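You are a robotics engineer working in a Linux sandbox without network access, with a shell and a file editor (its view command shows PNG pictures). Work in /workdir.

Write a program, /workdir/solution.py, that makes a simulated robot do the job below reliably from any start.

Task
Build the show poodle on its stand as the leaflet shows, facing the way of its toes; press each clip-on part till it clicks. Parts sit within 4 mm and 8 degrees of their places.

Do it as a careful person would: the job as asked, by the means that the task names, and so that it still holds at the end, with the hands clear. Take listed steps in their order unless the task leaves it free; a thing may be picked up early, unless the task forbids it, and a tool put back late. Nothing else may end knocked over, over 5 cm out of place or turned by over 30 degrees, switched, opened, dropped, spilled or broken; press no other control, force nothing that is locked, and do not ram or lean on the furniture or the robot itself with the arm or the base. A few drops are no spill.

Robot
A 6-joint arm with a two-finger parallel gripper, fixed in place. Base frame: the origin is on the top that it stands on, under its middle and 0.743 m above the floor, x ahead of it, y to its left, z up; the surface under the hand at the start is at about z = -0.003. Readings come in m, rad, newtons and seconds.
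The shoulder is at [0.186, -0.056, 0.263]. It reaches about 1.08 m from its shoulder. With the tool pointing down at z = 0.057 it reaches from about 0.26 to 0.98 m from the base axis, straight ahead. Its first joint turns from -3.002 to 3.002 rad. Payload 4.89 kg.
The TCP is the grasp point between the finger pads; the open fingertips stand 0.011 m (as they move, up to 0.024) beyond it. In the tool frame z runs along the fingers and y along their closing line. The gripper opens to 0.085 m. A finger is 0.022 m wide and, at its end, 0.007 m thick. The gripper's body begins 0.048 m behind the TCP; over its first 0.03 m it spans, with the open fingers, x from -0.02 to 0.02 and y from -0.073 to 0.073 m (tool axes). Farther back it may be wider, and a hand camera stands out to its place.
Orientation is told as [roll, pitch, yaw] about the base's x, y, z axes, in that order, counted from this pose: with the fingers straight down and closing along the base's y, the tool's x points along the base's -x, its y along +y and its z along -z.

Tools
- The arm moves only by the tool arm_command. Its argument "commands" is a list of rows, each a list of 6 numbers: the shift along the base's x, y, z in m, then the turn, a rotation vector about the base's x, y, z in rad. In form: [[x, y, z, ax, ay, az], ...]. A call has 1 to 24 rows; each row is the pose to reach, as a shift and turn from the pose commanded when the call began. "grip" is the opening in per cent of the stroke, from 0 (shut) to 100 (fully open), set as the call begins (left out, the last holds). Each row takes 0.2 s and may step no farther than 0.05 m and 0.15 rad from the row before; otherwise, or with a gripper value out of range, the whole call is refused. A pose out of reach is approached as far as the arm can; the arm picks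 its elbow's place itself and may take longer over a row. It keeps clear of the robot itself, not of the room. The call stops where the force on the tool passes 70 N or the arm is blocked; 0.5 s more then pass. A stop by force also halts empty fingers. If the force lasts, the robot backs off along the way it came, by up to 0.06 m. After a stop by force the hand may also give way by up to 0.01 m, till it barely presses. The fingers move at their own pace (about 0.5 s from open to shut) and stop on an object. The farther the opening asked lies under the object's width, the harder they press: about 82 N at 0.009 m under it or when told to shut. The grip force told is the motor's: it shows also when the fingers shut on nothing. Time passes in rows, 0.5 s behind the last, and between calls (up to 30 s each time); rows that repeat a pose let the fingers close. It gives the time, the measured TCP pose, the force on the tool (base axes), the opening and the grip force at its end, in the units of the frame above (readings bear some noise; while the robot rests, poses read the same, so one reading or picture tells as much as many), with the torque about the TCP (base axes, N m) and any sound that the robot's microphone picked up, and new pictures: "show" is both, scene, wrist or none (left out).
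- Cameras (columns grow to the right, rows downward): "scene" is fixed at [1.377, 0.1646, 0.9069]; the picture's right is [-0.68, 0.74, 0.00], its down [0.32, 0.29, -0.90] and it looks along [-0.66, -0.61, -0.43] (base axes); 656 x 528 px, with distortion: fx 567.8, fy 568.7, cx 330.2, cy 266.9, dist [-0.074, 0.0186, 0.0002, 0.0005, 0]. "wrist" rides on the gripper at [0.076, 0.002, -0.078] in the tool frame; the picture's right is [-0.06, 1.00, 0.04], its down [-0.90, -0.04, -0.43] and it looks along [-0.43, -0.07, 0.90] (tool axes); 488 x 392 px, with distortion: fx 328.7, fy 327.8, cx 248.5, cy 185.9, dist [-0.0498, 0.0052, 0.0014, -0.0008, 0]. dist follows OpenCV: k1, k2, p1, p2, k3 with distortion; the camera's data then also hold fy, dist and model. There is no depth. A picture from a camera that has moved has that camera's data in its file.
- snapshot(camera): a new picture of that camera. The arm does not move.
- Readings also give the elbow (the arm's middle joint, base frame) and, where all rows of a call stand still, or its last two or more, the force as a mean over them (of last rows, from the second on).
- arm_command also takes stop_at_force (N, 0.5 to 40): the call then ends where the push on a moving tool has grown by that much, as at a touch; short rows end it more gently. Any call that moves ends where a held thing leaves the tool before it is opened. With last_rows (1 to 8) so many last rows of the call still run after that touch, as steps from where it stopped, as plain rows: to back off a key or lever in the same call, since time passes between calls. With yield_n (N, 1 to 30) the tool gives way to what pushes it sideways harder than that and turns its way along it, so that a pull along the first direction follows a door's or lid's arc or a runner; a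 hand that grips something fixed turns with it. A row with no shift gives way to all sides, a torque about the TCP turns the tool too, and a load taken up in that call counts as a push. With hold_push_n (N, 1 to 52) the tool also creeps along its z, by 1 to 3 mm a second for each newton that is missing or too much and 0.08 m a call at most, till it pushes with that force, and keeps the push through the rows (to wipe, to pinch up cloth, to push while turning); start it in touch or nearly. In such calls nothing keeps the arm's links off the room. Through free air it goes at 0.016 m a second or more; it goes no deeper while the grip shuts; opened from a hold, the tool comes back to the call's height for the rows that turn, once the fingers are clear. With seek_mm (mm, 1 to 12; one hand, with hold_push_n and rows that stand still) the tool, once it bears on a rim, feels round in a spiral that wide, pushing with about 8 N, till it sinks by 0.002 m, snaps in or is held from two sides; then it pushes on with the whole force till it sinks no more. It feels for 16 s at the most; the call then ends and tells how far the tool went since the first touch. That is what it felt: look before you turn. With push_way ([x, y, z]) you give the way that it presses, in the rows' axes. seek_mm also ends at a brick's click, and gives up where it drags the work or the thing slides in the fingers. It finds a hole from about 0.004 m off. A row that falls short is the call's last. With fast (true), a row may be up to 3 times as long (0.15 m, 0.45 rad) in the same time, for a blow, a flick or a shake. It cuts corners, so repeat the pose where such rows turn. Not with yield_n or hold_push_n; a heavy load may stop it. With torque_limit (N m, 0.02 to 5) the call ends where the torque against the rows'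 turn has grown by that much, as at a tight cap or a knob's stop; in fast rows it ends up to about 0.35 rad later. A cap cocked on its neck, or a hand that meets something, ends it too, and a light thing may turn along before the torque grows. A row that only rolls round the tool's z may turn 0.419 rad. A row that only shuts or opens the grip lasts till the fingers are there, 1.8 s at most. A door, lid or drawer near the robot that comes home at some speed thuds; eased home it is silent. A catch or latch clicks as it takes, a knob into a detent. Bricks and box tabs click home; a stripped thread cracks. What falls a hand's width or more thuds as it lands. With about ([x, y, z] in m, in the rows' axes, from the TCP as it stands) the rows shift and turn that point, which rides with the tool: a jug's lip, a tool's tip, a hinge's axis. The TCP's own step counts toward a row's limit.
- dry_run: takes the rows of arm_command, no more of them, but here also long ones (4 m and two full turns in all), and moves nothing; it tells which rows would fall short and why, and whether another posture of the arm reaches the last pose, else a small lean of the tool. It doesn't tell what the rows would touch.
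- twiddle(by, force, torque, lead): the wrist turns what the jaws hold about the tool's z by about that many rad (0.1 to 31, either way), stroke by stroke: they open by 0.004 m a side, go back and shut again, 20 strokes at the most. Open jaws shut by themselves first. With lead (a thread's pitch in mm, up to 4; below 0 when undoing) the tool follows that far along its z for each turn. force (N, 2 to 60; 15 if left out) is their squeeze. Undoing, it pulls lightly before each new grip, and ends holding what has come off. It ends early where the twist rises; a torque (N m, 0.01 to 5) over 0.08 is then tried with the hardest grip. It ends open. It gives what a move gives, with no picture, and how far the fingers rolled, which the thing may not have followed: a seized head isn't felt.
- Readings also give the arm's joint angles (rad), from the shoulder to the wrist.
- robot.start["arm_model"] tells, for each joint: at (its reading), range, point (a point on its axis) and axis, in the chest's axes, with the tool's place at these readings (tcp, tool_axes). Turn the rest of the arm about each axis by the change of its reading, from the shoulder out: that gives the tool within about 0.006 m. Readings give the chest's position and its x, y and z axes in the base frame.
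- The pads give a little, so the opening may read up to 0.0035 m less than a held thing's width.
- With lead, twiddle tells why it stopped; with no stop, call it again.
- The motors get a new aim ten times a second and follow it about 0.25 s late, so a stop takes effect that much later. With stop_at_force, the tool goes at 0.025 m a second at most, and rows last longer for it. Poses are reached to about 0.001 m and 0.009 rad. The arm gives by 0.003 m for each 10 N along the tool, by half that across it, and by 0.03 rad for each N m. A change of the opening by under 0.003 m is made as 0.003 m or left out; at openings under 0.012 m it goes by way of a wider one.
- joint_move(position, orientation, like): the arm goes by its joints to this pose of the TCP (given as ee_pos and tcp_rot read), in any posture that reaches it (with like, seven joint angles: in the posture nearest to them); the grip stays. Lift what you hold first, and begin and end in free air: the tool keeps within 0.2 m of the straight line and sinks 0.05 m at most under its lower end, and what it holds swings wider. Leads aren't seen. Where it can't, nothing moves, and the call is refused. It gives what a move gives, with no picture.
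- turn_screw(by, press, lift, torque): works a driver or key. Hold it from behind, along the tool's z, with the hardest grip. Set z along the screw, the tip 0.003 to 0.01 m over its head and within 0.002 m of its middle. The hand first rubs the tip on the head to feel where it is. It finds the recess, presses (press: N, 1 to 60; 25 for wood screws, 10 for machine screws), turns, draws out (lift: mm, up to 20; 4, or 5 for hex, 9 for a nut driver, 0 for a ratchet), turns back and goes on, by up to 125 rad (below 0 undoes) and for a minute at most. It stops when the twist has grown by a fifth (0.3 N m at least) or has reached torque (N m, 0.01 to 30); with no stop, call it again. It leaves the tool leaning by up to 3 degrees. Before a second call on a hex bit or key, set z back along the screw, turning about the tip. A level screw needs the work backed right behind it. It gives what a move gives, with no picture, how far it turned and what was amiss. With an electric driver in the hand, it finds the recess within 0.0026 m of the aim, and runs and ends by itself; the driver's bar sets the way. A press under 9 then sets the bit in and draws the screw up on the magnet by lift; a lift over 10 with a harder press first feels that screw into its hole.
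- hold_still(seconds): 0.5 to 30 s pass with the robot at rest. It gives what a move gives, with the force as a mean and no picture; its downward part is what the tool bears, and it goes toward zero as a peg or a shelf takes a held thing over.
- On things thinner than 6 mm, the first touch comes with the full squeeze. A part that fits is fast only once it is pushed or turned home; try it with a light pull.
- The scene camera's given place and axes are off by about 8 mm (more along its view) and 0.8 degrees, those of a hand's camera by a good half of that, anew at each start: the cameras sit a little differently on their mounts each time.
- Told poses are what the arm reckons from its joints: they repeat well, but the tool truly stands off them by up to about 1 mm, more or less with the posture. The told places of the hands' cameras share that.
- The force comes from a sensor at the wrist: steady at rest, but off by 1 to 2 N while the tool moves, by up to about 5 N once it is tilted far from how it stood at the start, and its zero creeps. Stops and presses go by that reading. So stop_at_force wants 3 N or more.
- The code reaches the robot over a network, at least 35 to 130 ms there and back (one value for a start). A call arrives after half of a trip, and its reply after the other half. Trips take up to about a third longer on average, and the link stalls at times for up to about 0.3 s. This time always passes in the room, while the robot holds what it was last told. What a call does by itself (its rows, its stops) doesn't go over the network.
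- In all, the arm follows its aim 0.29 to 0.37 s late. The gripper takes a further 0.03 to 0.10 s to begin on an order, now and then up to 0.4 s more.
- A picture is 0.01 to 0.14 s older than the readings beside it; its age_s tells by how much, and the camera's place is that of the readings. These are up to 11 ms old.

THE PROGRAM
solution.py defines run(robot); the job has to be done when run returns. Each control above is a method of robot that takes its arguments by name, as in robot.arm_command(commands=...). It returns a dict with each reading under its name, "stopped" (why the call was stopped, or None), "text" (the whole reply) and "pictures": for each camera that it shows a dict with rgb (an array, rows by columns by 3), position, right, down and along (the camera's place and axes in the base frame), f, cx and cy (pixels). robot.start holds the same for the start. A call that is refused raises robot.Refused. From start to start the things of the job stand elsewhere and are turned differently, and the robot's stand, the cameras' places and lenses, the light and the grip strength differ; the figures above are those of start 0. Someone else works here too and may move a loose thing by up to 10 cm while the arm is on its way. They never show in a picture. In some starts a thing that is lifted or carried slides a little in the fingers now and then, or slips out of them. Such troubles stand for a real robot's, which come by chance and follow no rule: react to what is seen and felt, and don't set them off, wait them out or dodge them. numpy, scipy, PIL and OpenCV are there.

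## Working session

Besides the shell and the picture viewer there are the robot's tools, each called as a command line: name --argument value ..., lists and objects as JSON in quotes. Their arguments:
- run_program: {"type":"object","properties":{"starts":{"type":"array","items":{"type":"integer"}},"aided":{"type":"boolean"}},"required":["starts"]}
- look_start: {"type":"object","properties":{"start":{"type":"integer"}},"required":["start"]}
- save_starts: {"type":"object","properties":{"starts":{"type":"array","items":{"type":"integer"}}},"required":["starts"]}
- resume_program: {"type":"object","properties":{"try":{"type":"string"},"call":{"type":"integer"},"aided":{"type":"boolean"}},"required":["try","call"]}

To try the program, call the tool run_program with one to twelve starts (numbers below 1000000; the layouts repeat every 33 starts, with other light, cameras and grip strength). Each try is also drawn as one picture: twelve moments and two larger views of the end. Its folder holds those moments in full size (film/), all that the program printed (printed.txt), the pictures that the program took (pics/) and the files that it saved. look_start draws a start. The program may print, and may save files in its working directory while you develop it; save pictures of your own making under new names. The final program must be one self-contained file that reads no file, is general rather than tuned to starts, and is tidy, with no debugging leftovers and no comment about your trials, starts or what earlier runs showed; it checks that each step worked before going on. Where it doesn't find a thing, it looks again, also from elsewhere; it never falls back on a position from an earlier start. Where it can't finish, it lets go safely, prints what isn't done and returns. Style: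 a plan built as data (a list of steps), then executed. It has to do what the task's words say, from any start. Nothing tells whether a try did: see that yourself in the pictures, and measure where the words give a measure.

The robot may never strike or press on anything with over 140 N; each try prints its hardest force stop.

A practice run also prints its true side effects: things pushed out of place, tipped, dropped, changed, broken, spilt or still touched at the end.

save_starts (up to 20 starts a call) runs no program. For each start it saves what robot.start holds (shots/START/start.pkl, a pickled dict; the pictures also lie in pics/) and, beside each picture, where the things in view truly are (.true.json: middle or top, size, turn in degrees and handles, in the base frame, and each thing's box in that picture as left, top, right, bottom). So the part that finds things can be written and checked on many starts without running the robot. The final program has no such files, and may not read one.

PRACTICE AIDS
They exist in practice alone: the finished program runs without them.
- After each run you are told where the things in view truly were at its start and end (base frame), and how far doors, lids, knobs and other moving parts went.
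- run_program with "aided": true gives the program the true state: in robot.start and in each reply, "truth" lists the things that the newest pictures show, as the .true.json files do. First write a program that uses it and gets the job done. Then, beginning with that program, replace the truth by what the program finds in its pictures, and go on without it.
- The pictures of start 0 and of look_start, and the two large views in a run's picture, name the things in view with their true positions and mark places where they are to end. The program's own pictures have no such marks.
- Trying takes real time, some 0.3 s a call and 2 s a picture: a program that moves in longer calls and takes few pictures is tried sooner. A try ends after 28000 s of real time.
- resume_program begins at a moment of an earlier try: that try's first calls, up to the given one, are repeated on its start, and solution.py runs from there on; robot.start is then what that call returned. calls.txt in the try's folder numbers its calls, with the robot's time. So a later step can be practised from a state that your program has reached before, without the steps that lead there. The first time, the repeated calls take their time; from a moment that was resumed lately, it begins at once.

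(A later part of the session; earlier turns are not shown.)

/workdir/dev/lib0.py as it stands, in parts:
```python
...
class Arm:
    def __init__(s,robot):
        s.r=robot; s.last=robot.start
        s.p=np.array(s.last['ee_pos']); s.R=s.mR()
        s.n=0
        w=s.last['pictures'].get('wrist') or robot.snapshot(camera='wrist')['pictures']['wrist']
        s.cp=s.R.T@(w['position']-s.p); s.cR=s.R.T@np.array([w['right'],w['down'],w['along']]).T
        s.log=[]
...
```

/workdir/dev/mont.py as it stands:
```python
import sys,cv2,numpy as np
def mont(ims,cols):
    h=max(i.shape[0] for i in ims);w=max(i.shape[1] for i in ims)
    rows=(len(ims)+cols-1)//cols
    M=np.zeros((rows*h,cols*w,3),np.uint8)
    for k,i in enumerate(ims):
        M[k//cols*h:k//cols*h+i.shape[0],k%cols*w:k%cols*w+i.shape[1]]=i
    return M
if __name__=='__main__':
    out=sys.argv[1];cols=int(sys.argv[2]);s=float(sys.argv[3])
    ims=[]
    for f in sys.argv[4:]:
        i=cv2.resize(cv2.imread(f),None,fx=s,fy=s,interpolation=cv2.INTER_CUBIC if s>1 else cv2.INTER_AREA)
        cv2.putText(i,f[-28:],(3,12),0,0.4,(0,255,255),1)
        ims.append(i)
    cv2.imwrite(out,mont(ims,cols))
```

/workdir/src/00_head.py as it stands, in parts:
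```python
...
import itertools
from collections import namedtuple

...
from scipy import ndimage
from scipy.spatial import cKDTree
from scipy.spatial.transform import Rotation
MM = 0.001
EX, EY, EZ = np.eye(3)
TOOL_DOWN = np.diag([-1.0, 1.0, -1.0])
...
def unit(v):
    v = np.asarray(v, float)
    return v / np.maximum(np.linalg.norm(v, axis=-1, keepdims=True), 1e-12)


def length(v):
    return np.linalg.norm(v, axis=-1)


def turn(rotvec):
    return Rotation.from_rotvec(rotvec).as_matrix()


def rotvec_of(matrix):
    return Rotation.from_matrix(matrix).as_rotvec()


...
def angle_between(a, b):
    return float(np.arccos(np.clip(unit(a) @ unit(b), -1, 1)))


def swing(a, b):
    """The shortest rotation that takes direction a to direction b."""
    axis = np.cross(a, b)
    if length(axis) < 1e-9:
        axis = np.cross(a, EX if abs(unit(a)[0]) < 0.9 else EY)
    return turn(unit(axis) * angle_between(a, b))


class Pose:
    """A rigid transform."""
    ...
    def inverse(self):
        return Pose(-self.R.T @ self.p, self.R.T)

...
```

View /tmp/a.png

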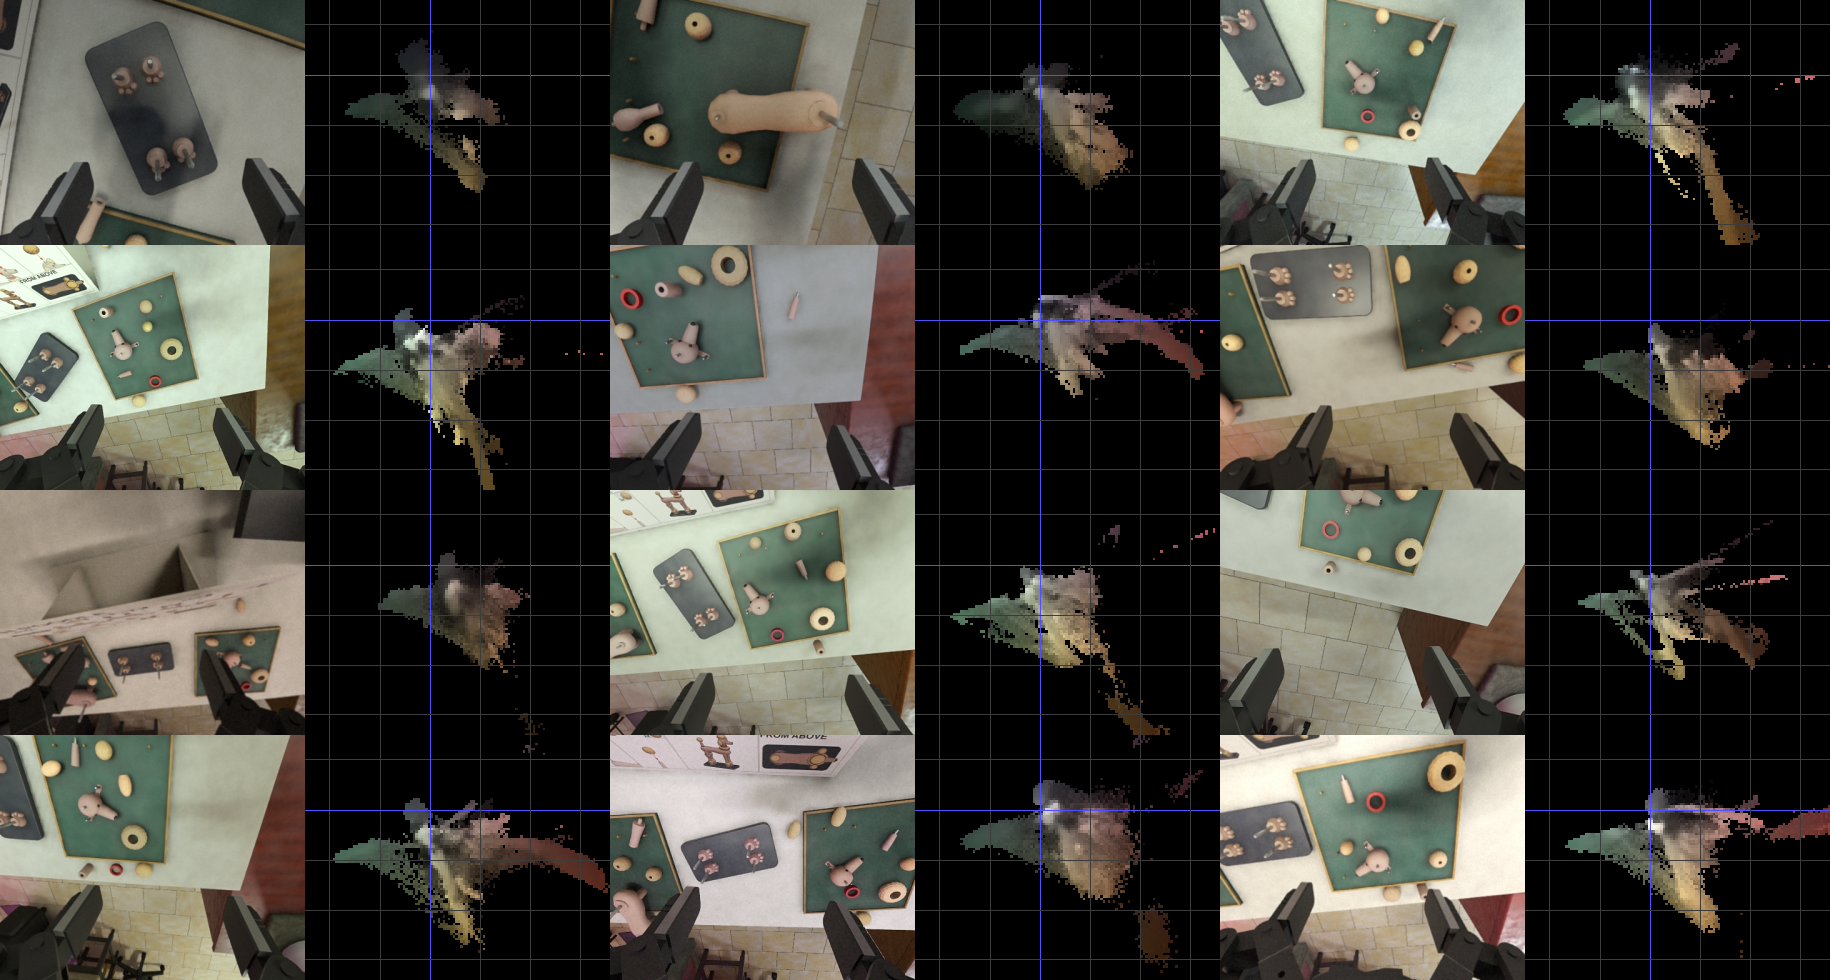

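```bash
cd /workdir; cat > src/10_solids.py <<'E'
# ------------------------------------------------------------------------------------ shapes

class Piece:
    """A convex piece of a shape, given in mm. With `facing` it is the flat mouth of a bore."""

    def __init__(self, points, colour, facing=None):
        self.points = np.asarray(points, float) * MM
        self.colour = colour
        self.facing = facing
        self.centre = (self.points.min(0) + self.points.max(0)) / 2
        self.radius = length(self.points - self.centre).max()

    @cached_property
    def planes(self):
        return np.unique(ConvexHull(self.points).equations.round(6), axis=0)


def lathe(profile, colour, at=(0, 0, 0), axis=EZ, facing=None, sides=32):
    """A turned piece from its (height, radius) pairs."""
    angles = np.arange(sides) * 2 * np.pi / sides
    rings = [np.c_[r * np.cos(angles), r * np.sin(angles), np.full(sides, z)] for z, r in profile]
    return Piece(np.vstack(rings) @ swing(EZ, axis).T + at, colour, facing)


def ball(radius, half_height, middle, colour, low=-np.inf, high=np.inf, at=(0, 0, 0), rings=11):
    """A spheroid round height `middle`, cut off at the heights `low` and `high`."""
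    ends = np.arcsin(np.clip((np.array([low, high]) - middle) / half_height, -0.999, 0.999))
    return lathe([(middle + half_height * np.sin(a), radius * np.cos(a)) for a in np.linspace(*ends, rings)], colour, at)


def pin(radius, low, high, colour="steel", at=(0, 0, 0)):
    return lathe([(low, radius), (high - radius, radius), (high, radius / 2)], colour, at, sides=16)


def mouth(radius, height, side):
    return lathe([(height, radius)], "bore", facing=side * EZ)


def block(xs, ys, zs, colour):
    return Piece(list(itertools.product(xs, ys, zs)), colour)


def joined(pieces):
    return Piece(np.vstack([piece.points for piece in pieces]) / MM, pieces[0].colour)


E
sed -i 's/^from collections import namedtuple/from collections import namedtuple\nfrom functools import cached_property/; s/import cKDTree/import ConvexHull, cKDTree/' src/00_head.py
cat > src/20_vision.py <<'E'
# ------------------------------------------------------------------------- pictures, outlines

class Camera:
    """What is learnt about a camera: how it truly sits against its told place, and its white."""

    def __init__(self):
        self.correction = Pose()
        self.white = np.ones(3)


class View:
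    """An undistorted picture with its camera's place; `screens` are things that block the sight."""

    def __init__(self, picture, camera, screens=()):
        self.camera, self.screens = camera, list(screens)
        axes = np.array([picture["right"], picture["down"], picture["along"]], float).T
        self.told = Pose(picture["position"], Rotation.from_matrix(axes).as_matrix())
        self.focal = np.array([picture["f"], picture.get("fy", picture["f"])], float)
        self.middle = np.array([picture["cx"], picture["cy"]], float)
        matrix = np.array([[self.focal[0], 0, self.middle[0]], [0, self.focal[1], self.middle[1]], [0, 0, 1]])
        raw = np.ascontiguousarray(picture["rgb"])
        self.size = np.array(raw.shape[1::-1])
        maps = cv2.initUndistortRectifyMap(matrix, np.array(picture.get("dist", np.zeros(5)), float), None, matrix,
                                           raw.shape[1::-1], cv2.CV_32FC1)
        self.rgb = cv2.remap(raw.astype(np.float32), *maps, cv2.INTER_CUBIC, borderMode=cv2.BORDER_REPLICATE).clip(0)
        self.develop()

    def develop(self):
        """Splits the picture into brightness, warmth and yellow-against-pink."""
        red, green, blue = np.moveaxis(self.rgb / self.camera.white, 2, 0)
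        planes = np.dstack([(red + green + blue) / 3, red - (green + blue) / 2, green - 0.3 * red - 0.7 * blue])
        self.planes = cv2.GaussianBlur(planes.astype(np.float32), (0, 0), 0.6)

    @property
    def pose(self):
        return self.told @ self.camera.correction

    def project(self, points):
        local = self.pose.inverse()(points)
        return local[..., :2] / np.maximum(local[..., 2:], 0.005) * self.focal + self.middle

    def rays(self, pixels):
        flat = (np.asarray(pixels, float) - self.middle) / self.focal
        return unit(np.concatenate([flat, np.ones_like(flat[..., :1])], -1) @ self.pose.R.T)

    def on_level(self, pixels, height):
        rays, origin = self.rays(pixels), self.pose.p
        return origin + rays * (height - origin[2]) / np.minimum(rays[..., 2:], -1e-3)

    def holds(self, pixels, margin=4):
        return np.all((pixels >= margin) & (pixels < self.size - margin), -1)


def sample(image, pixels):
    """The image's values at these places, which may have any array shape."""
    flat = np.asarray(pixels, np.float32).reshape(-1, 2)
    rows = len(flat) // 1024 + 1
    padded = np.zeros((rows * 1024, 2), np.float32)
    padded[:len(flat)] = flat.clip(-1e4, 1e4)
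    values = cv2.remap(image, padded.reshape(rows, 1024, 2), None, cv2.INTER_LINEAR, borderMode=cv2.BORDER_REPLICATE)
    return values.reshape(rows * 1024, -1)[:len(flat)].reshape(np.shape(pixels)[:-1] + image.shape[2:])


class Patch:
    """The convex patch that one piece of a thing covers in a view."""

    def __init__(self, thing, piece, view):
        self.thing, self.piece = thing, piece
        self.eye = thing.local(view.pose.p)
        pixels = view.project(thing.world(piece.points))
        order = cv2.convexHull(pixels.astype(np.float32), returnPoints=False).ravel()
        self.corners, self.points = pixels[order], piece.points[order]
        self.sides = np.roll(self.corners, -1, 0) - self.corners
        self.normals = unit(self.sides[:, ::-1] * [1, -1])
        self.low, self.high = self.corners.min(0), self.corners.max(0)

    def distance(self, pixels):
        return (pixels @ self.normals.T - (self.normals * self.corners).sum(1)).max(-1)

    def border(self, spacing):
        """Evenly spaced points of the border, in the thing's frame, and their outward normals."""
        ends = np.cumsum(length(self.sides))
        count = int(np.clip(ends[-1] / spacing, 6, 240))
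        along = (np.arange(count) + 0.5) * ends[-1] / count
        side = np.searchsorted(ends, along)
        rest = ((ends[side] - along) / np.maximum(length(self.sides)[side], 1e-9))[:, None]
        return rest * self.points[side] + (1 - rest) * np.roll(self.points, -1, 0)[side], self.normals[side]

    def stands_before(self, points):
        planes = self.piece.planes
        front = planes[planes[:, :3] @ self.eye + planes[:, 3] > 0]
        return (self.thing.local(points) @ front[:, :3].T + front[:, 3]).max(-1, initial=-1) < -0.3 * MM


def patches(thing, view):
    return [Patch(thing, piece, view) for piece in thing.pieces if piece.facing is None]


def outline(thing, view, others=(), spacing=2.5):
    """The thing's edges that this view can show: points in its frame, normals and colours."""
    eye = thing.local(view.pose.p)
    own = patches(thing, view)
    mouths = [Patch(thing, piece, view) for piece in thing.pieces
              if piece.facing is not None and piece.facing @ unit(eye - piece.centre) > 0.4]
    shown = [patch for patch in own + mouths if patch.piece.colour != "steel"]
    borders = [patch.border(spacing) for patch in shown]
    points, normals = (np.vstack(column) for column in zip(*borders))
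    source = np.repeat(np.arange(len(shown)), [len(border[0]) for border in borders])
    colours = np.array([patch.piece.colour for patch in shown])[source]
    world = thing.world(points)
    pixels = view.project(world)
    beside = pixels + normals
    keep = view.holds(pixels) & ((world - view.pose.p) @ view.pose.R[:, 2] > 0.03)
    near = [other for other in others if other is not thing and other.overlaps(thing, view.pose.p)]
    for patch in own + [patch for other in near + view.screens for patch in patches(other, view)]:
        margin = 0.0 if patch.thing is thing else 2.0
        tested = keep & np.all((beside > patch.low - margin) & (beside < patch.high + margin), 1)
        if patch in shown:
            tested &= source != shown.index(patch)
        tested[tested] = patch.distance(beside[tested]) < margin
        if tested.any():
            keep[tested] = (colours[tested] != patch.piece.colour) & ~patch.stands_before(world[tested])
    return points[keep], normals[keep], colours[keep]


Edges = namedtuple("Edges", "points normals pixels weights offsets")


def find_edges(thing, view, reach, others=()):
    """Looks for the picture's edge within `reach` pixels across each point of the outline."""
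    points, normals, colours = outline(thing, view, others)
    pixels = view.project(thing.world(points))
    steps = np.arange(-np.ceil(reach) - 2, np.ceil(reach) + 2.1, 0.5)
    across = pixels[:, None] + steps[:, None] * normals[:, None]
    along = normals[:, None, ::-1] * [1, -1]
    profile = sum(sample(view.planes, across + k * along) for k in (-1, 0, 1)) / 3
    level = ndimage.gaussian_filter1d(profile[..., 0], 4, axis=1, mode="nearest") + 25
    fall = -2 * ndimage.gaussian_filter1d(profile, 1.4, axis=1, order=1, mode="nearest")
    light, warm, yellow = np.moveaxis(fall, 2, 0)
    coloured = np.sqrt(np.maximum(warm, -0.4 * warm) ** 2 + (0.6 * yellow) ** 2 + (0.14 * light) ** 2)
    kind = colours[:, None]
    strength = np.select([kind == "bore", kind == "plate"], [-0.2 * light - 0.2 * warm, -0.2 * light], coloured).clip(0)
    peak = np.zeros(strength.shape, bool)
    peak[:, 1:-1] = (strength[:, 1:-1] > strength[:, :-2]) & (strength[:, 1:-1] >= strength[:, 2:])
    contrast = strength / level
    merit = peak * (np.abs(steps) <= reach) * contrast / (contrast + 0.06) * np.exp(-0.7 * (steps / reach) ** 2)
    rows, best = np.arange(len(points)), merit.argmax(1).clip(1, len(steps) - 2)
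    before, at, after = (strength[rows, best + k] for k in (-1, 0, 1))
    offsets = steps[best] + (0.25 * (before - after) / np.minimum(before - 2 * at + after, -1e-6)).clip(-0.5, 0.5)
    weights = np.clip((contrast[rows, best] - 0.008) / 0.022, 0, 1) * (merit[rows, best] > 0)
    return Edges(points, normals, pixels + offsets[:, None] * normals, weights, offsets)


def agreement(thing, views, others=()):
    """The share of the thing's outline that lies on edges of the pictures."""
    found = [find_edges(thing, view, 2.5, others) for view in views]
    hits = sum((edges.weights * np.exp(-(edges.offsets / 1.6) ** 4)).sum() for edges in found)
    return hits / max(sum(len(edges.weights) for edges in found), 12)


def adjust(things, views, others=(), reaches=(6, 4, 2.5, 2), stiffness=None, calibrate=False):
    """Moves the things till their outlines lie on the pictures' edges.

    `stiffness` holds rows that tie each thing's shift and turn to where it was (1 / spread).
    With `calibrate` the things' common size and the camera's mounting are fitted as well.
    """
    camera = views[0].camera
    count = 6 * len(things)
    origins = [(thing.centre, thing.pose.R) for thing in things]
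    for reach in reaches:
        found = [(k, view, find_edges(thing, view, reach, [*things, *others]))
                 for k, thing in enumerate(things) for view in views if thing.shows_in(view)]
        for _ in range(3):
            normal, pull = np.zeros((count + 7, count + 7)), np.zeros(count + 7)
            for k, view, edges in found:
                columns = np.r_[6 * k:6 * k + 6, count:count + 7]
                slopes, errors = edge_errors(things[k], view, edges)
                weights = edges.weights / (1 + (errors / (0.3 * reach)) ** 2)
                normal[np.ix_(columns, columns)] += slopes.T @ (weights[:, None] * slopes)
                pull[columns] -= slopes.T @ (weights * errors)
            for k, (thing, (centre, R)) in enumerate(zip(things, origins)):
                ties = thing.ties if stiffness is None else stiffness
                own = slice(6 * k, 6 * k + 6)
                normal[own, own] += ties.T @ ties
                pull[own] -= ties.T @ ties @ np.r_[thing.centre - centre, rotvec_of(thing.pose.R @ R.T)]
            shared = np.r_[10, [200] * 3, [100] * 3] ** 2.0
            normal[count:, count:] += np.diag(shared)
            pull[count:] -= shared * np.r_[things[0].scale - 1, camera.correction.p, rotvec_of(camera.correction.R)]
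            size = count + 7 if calibrate else count
            step = np.linalg.solve(normal[:size, :size], pull[:size])
            for k, thing in enumerate(things):
                thing.nudge(step[6 * k:6 * k + 3], step[6 * k + 3:6 * k + 6], step[count] if calibrate else 0)
            if calibrate:
                camera.correction = camera.correction @ Pose(step[-6:-3], turn(step[-3:]))


def edge_errors(thing, view, edges):
    """Pixel errors across the edges, and their slopes by the thing's pose, size and the mounting."""
    pose, world = view.pose, thing.world(edges.points)
    local = pose.inverse()(world)
    scaled = edges.normals * view.focal / local[:, 2:]
    in_camera = np.c_[scaled, -(scaled * local[:, :2]).sum(1) / local[:, 2]]
    slope, arm = in_camera @ pose.R.T, world - thing.centre
    slopes = np.c_[slope, np.cross(arm, slope), (slope * arm).sum(1) / thing.scale, -in_camera, -np.cross(local, in_camera)]
    return slopes, ((view.project(world) - edges.pixels) * edges.normals).sum(1)


def ties(shift, tilt, axes=np.eye(3)):
    """Stiffness rows for these spreads of shift (m) and turn (rad) along the columns of `axes`."""
    spreads = np.r_[np.broadcast_to(shift, 3), np.broadcast_to(tilt, 3)]
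    return np.kron(np.eye(2), axes.T) / spreads[:, None]


E
cat > dev/things0.py <<'E'
class Thing:
    def __init__(s,name,pieces,pose,scale):
        s.name,s.pieces,s.pose,s.scale=name,pieces,pose,scale
        P=np.vstack([p.points for p in pieces]); s.mid=(P.min(0)+P.max(0))/2; s.rad=length(P-s.mid).max()
        s.ties=ties(.01,.3)
    def world(s,p): return s.pose(np.asarray(p)*s.scale)
    def local(s,p): return s.pose.inverse()(p)/s.scale
    @property
    def centre(s): return s.world(s.mid)
    def nudge(s,d,w,ds=0):
        c=s.centre+d; s.scale+=ds; R=turn(w)@s.pose.R; s.pose=Pose(c-R@s.mid*s.scale,R)
    def shows_in(s,v): return bool(v.holds(v.project(s.centre),0)) and length(s.centre-v.pose.p)<MAXD
    def overlaps(s,o,eye):
        a,b=s.centre-eye,o.centre-eye
        return angle_between(a,b)<s.rad/length(a)+o.rad/length(b)
MAXD=.27
E
cat > dev/draw.py <<'E'
from mont import mont
def crop(thing,view,others=(),size=320,reach=2.5,label='',edges=True,half=None):
    P=view.project(thing.world(np.vstack([p.points for p in thing.pieces])))
    c=(P.min(0)+P.max(0))/2;h=half or min((P.max(0)-P.min(0)).max()/2+10,260);k=size/2/h
    M=np.array([[k,0,size/2-k*c[0]],[0,k,size/2-k*c[1]]])
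    im=cv2.warpAffine((255*(view.rgb.clip(0,255)/255)**.8)[...,::-1].astype(np.uint8),M,(size,size),flags=cv2.INTER_CUBIC)
    f=lambda p:tuple(int(round(x*16)) for x in (p-c)*k+size/2)
    for pa in patches(thing,view):
        if pa.piece.colour=='steel': cv2.polylines(im,[np.array([f(q) for q in pa.corners])],True,(255,255,0),1,16,4)
    e=find_edges(thing,view,reach,others)
    for p,w,o in zip(view.project(thing.world(e.points)),e.weights,e.offsets):
        cv2.circle(im,f(p),12,(255,60,0) if w>.4 and abs(o)<1 else (0,0,255),-1,16,4)
    cv2.putText(im,label,(3,12),0,.4,(0,255,255))
    return im
E
cat > dev/fitshape.py <<'E'
import sys,pickle,json;sys.path.insert(0,'dev')
for f in ['src/00_head.py','src/10_solids.py','src/20_vision.py','dev/things0.py','dev/draw.py']: exec(open(f).read())
from scipy.optimize import least_squares
np.set_printoptions(precision=2,suppress=True,linewidth=170)
def stand(q):
    hx,hy,rc,th,xf,xh,yf,yh,pr,ph,pm,pt,tr,tx,ty,tx2,tz,top=q
    P=[joined([lathe([(0,rc),(th,rc)],'plate',(a*(hx-rc),b*(hy-rc),0)) for a in(-1,1) for b in(-1,1)])]
    for x,y in [(xf,yf),(xf,-yf),(xh,yh),(xh,-yh)]:
        P+=[ball(pr,ph,pm,'pink',th,pt,(x,y,0),rings=7),pin(3,pt,top,at=(x,y,0))]
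        P+=[ball(tr,tr,tz,'pink',at=(x+dx,y+dy,0),rings=7) for dx,dy in [(tx,0),(tx2,ty),(tx2,-ty)]]
    return P
def body(q):
    xs=[q[0],-80,-72,-58,-40,-20,0,20,40,58,72,80,q[1]];r=q[2:15];zc,xf,xh,y,lr,nx,nr,nz,tx,tr,tz=q[15:]
    P=[lathe([(xs[i],r[i]),(xs[i+1],r[i+1])],'pink',(0,0,zc),EX) for i in range(12)]
    P+=[lathe([(0,lr),(30,lr)],'pink',(x,s*y,0)) for x in(xf,xh) for s in(-1,1)]
    P+=[lathe([(45,nr),(nz,nr)],'pink',(nx,0,0)),pin(4,nz,115,at=(nx,0,0)),lathe([(45,tr),(tz,tr)],'pink',(tx,0,0)),pin(2.6,tz,tz+12,at=(tx,0,0))]
    return P
def head(q):
    r,h,m,top,mz,m0,m1,ml,by,bw,bt,ey,sl=q
    return [ball(r,h,m,'pink',0,top),lathe([(10,m0),(ml,m1)],'pink',(0,0,mz),unit([1,0,sl/100])),block((-bw,bw),(-by,by),(0,bt),'pink'),pin(2.6,top,51.4),pin(2.6,bt,bt+12,at=(0,ey,0)),pin(2.6,bt,bt+12,at=(0,-ey,0)),ball(4,4,mz+3,'steel',at=(ml+1,0,0))]
S={
'ankle cuff':(lambda q:[ball(q[0],q[1],14,'yellow',0,28),mouth(q[2],28,1),mouth(q[2],0,-1)],[16,16,3.5]),
'poodle neck':(lambda q:[lathe([(0,q[0]),(42,q[1])],'pink'),mouth(q[2],42,1),mouth(q[2],0,-1)],[11,11,4.5]),
'mane ring':(lambda q:[ball(q[0],q[1],11,'yellow',0,22),mouth(q[2],22,1),mouth(q[2],0,-1)],[28,13,11.5]),
'model collar':(lambda q:[lathe([(0,q[0]),(q[1],q[0])],'red'),mouth(q[2],q[1],1),mouth(q[2],0,-1)],[16.5,11,11.5]),
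'topknot':(lambda q:[ball(q[0],q[1],28-q[1],'yellow',0)],[21,16]),
'poodle ear':(lambda q:[ball(q[0],q[1],q[2]-q[1],'yellow',0),mouth(3,0,-1)],[11.7,21,38]),
'foreleg':(lambda q:[lathe([(0,q[0]),(q[1],q[2])],'pink'),lathe([(q[1],q[2]),(q[3],q[4]),(q[5],q[6])],'pink'),pin(q[7],q[5],q[8],'pink'),mouth(q[9],0,-1)],[8.5,25,8.5,58,11,64,9,3,74,3.5]),
'hind leg':(lambda q:[lathe([(0,q[0]),(q[1],q[2])],'pink'),lathe([(q[1],q[2]),(q[10],q[11]),(q[3],q[4]),(q[5],q[6])],'pink'),pin(q[7],q[5],q[8],'pink'),mouth(q[9],0,-1)],[8.5,27,8.5,57,16.5,64,11,3,74,3.5,44,15]),
'poodle tail':(lambda q:[lathe([(0,q[0]),(q[4],q[5]),(q[1],q[2])],'pink'),pin(2.6,q[1],q[1]+10),mouth(q[3],0,-1)],[7,36,5,3,15,6.6]),
'poodle head':(head,[21,22,20,41,17,12,7.5,53,41,5,3,35,0]),
'poodle body':(body,[-84,84,8,14,21,24,23,21.5,22,24,26,26,21,14,8,35,55,-55,18,10,58,16,62,-68,8,58]),
'poodle stand':(stand,[105,55,14,10,55,-55,18,18,13,13,15,25,4.5,13,8,10,14,80.5]),
}
if __name__=='__main__':
    L=pickle.load(open('runs/005_start0/log.pkl','rb'))
    cam=Camera();cam.white=np.array([1.02,1.02,.96])
    V=[View(r['pictures']['wrist'],cam) for n,r in L[:36]]
    tr={}
    for n,r in L:
        for t in r['truth']: tr[(t['name'],tuple(t['centre']))]=t
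    for n,r in pickle.load(open('runs/004_start0/log.pkl','rb')):
        for t in r['truth']: tr[(t['name'],tuple(t['centre']))]=t
    tr=list(tr.values())
    for t in tr[16:]: print(t)
    if not any(t['name']=='topknot' for t in tr): tr.append(dict(name='topknot',centre=[0.445, -0.265, 0.018],tilt=0,yaw=0))
    if not any(t['name']=='poodle tail' for t in tr): tr.append(dict(name='poodle tail',centre=[0.366, -0.186, 0.011],tilt=90,yaw=0))
    st=pickle.load(open('shots/0/start.pkl','rb'));mount=Pose(st['ee_pos'],TOOL_DOWN).inverse()@View(st['pictures']['wrist'],cam).told
    for v in V: v.screens=[Thing('f',[Piece([(x,s*y,z) for x in(-15,15) for y,z in[(38,16),(56,16),(38,-60),(85,-60),(85,-30)]],'steel') for s in(-1,1)],v.told@mount.inverse(),1)]
    ends={(0.192,-0.648):(6,(1185-960,35),(1063-960,288)),(0.159,-0.793):(9,(272,135),(38,190)),(0.322,-0.319):(18,(85,170),(230,185)),(0.366,-0.186):(30,(112,110),(212,252))}
    T=[]
    for t in tr:
        if t['name'] not in S: continue
        b,q=S[t['name']];R=turn(EZ*np.radians(t['yaw']))
        if t['tilt']>30:
            if tuple(t['centre'][:2]) not in ends: continue
            k,a,c=ends[tuple(t['centre'][:2])]
            P=V[k].on_level(np.array([a,c])/2+[168,106],.015)
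            R=swing(EZ,unit(P[1]-P[0])*np.sin(np.radians(t['tilt']))+EZ*np.cos(np.radians(t['tilt'])))
        if t['name']=='poodle body': R=turn(EY*np.radians(4))
        th=Thing(t['name'],b(q),Pose([0,0,0],R),.933);th.nudge(t['centre']-th.centre,np.zeros(3));th.true=t
        if t['name']=='poodle head': pass
        if t['tilt']==0: th.ties=ties(.01,[1e-4,1e-4,.3])
        T.append(th)
    adjust([t for t in T if t.name in('ankle cuff','poodle neck','mane ring','model collar','topknot')],V,T,(16,12,10,8,6,4,2.5),calibrate=True)
    print(cam.correction.p*1e3,np.degrees(rotvec_of(cam.correction.R)),T[1].scale)
    for t in T: t.nudge(np.zeros(3),np.zeros(3),.933-t.scale)
    Q={n:np.array(q,float) for n,(b,q) in S.items()}
    for reach in (8,6,4,3,2.5,2,2):
        adjust(T,V,(),(reach,),calibrate=reach<5)
        for t in T: t.nudge(np.zeros(3),np.zeros(3),.933-t.scale)
        for n,(b,q0) in S.items():
            obs=[]
            for t in T:
                if t.name!=n: continue
                for v in V:
                    if not t.shows_in(v): continue
                    e=find_edges(t,v,reach,T)
                    if len(e.points)==0: continue
                    px=v.project(t.world(e.points))
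                    pid=np.argmin([np.abs(Patch(t,p,v).distance(px)) for p in t.pieces],0)
                    obs.append((t,v,e,pid))
            mine=[t for t in T if t.name==n];P0=[t.pose for t in mine];nq=len(q0)
            def res(x):
                pc=b(x[:nq]);out=[(x[:nq]-q0)*.25]
                for k,t in enumerate(mine):
                    d=x[nq+6*k:nq+6*k+6];t.pose=Pose(P0[k].p+d[:3]*MM,turn(d[3:]*.01)@P0[k].R);out.append(t.ties@(d*np.r_[[MM]*3,[.01]*3]))
                    if n=='poodle stand': out.append([(t.pose.p[2]+.0028)*3000])
                for t,v,e,pid in obs:
                    for i in np.unique(pid): out.append(Patch(t,pc[i],v).distance(e.pixels[pid==i])*np.sqrt(e.weights[pid==i]))
                return np.concatenate(out)
            x0=np.r_[Q[n],np.zeros(6*len(mine))]
            def jac(x):
                r=res(x);return np.array([(res(x+.02*e)-r)/.02 for e in np.eye(len(x))]).T
            r=least_squares(res,x0,jac,loss='cauchy',f_scale=.3*reach,max_nfev=5);res(r.x);Q[n]=r.x[:nq]
            for t in mine: t.pieces=b(Q[n])
        print(reach,cam.correction.p*1e3,np.degrees(rotvec_of(cam.correction.R)))
    for n in S: print(n,Q[n])
    for t in T: print(t.name,(t.centre-t.true['centre'])*1e3,'z0 %.1f'%(t.pose.p[2]*1e3),'tilt %.1f'%np.degrees(angle_between(t.pose.R[:,2],EZ)),t.true['tilt'],'agree %.2f'%agreement(t,[v for v in V if t.shows_in(v)],T))
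    pickle.dump((cam.correction.p,cam.correction.R,[(t.name,t.pose.p,t.pose.R) for t in T],Q),open('/tmp/fit0.pkl','wb'))
    big=[];sm=[]
    for k,v in enumerate(V):
        t=min(T,key=lambda t:length(v.project(t.centre)-v.middle))
        (big if t.name in('poodle stand','poodle body') else sm).append(crop(t,v,T,600 if t.name in('poodle stand','poodle body') else 300,label=str(k)))
    cv2.imwrite('/tmp/a.png',mont(big,3));cv2.imwrite('/tmp/b.png',mont(sm,6))
E
time python3 dev/fitshape.py
```

```text
[-0.97 -0.05 -1.36] [ 0.07  0.42 -0.25] 0.9550630489266366
8 [-0.97 -0.05 -1.36] [ 0.07  0.42 -0.25]
6 [-0.97 -0.05 -1.36] [ 0.07  0.42 -0.25]
4 [-1.02 -0.12 -1.23] [ 0.04  0.45 -0.21]
3 [-1.03 -0.15 -1.22] [ 0.03  0.45 -0.2 ]
2.5 [-1.03 -0.17 -1.21] [ 0.02  0.45 -0.2 ]
2 [-1.04 -0.18 -1.21] [ 0.02  0.46 -0.2 ]
2 [-1.04 -0.18 -1.21] [ 0.02  0.46 -0.2 ]
ankle cuff [16.93 18.33  3.33]
poodle neck [11.07 10.89  4.35]
mane ring [29.14 16.78 11.52]
model collar [16.58 11.03 11.49]
topknot [21.42 16.14]
poodle ear [12.11 21.71 38.38]
foreleg [ 8.53 25.89  8.62 58.28 11.04 62.06 10.63  3.71 74.37  2.29]
hind leg [ 8.71 27.41  8.61 54.11 16.64 62.18 13.87  3.67 74.54  3.68 42.92 15.12]
poodle tail [ 7.07 35.96  5.11  4.11 19.83  6.61]
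poodle head [22.84 24.75 18.77 39.35 14.73 13.35  8.55 52.16 40.87  5.01  1.9  35.    0.17]
poodle body [-83.77  83.28   8.67  16.01  23.22  27.46  24.96  22.12  24.36  26.75  28.19  28.11  23.26  16.1   10.64  35.29  54.13 -56.01  17.9   10.83  57.84  17.83  63.53 -69.05
   7.65  57.18]
poodle stand [104.6   54.63  15.2   11.74  54.9  -54.88  17.98  18.07  13.49  14.31  18.21  29.79   5.41  15.66   6.92  12.81  16.03  80.5 ]
poodle stand [-0.12 -0.13  2.86] z0 0.3 tilt 0.0 0 agree 0.88
ankle cuff [ 0.58 -1.4  -0.31] z0 -3.4 tilt 0.0 0 agree 1.00
ankle cuff [ 1.73 -3.81 -1.69] z0 3.2 tilt 0.0 0 agree 0.90
ankle cuff [ 0.29  0.24 -0.08] z0 4.9 tilt 0.0 0 agree 0.97
ankle cuff [ 0.21 -0.02 -0.  ] z0 4.9 tilt 0.0 0 agree 0.99
poodle body [-0.7 -0.3  1. ] z0 2.5 tilt 3.7 4 agree 0.82
poodle neck [-0.08 -0.51  0.37] z0 4.8 tilt 0.0 0 agree 0.92
mane ring [0.41 0.19 0.27] z0 5.0 tilt 0.0 0 agree 0.96
model collar [ 0.21 -0.04  0.01] z0 4.9 tilt 0.0 0 agree 0.98
foreleg [ 0.54 -0.71 -0.14] z0 17.2 tilt 92.2 92 agree 0.96
hind leg [-0.22 -0.2  -0.28] z0 12.7 tilt 81.6 82 agree 0.97
poodle head [ 2.66 -1.07  0.62] z0 5.6 tilt 0.0 0 agree 0.92
poodle ear [-0.35 -0.22  0.53] z0 18.5 tilt 99.6 99 agree 0.99
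topknot [ 0.25 -0.27  0.23] z0 5.2 tilt 0.0 0 agree 0.96
poodle tail [ 0.66  0.05 -0.21] z0 11.4 tilt 91.6 90 agree 0.94
real	0m28.274s
user	0m40.592s
sys	0m0.340s
```

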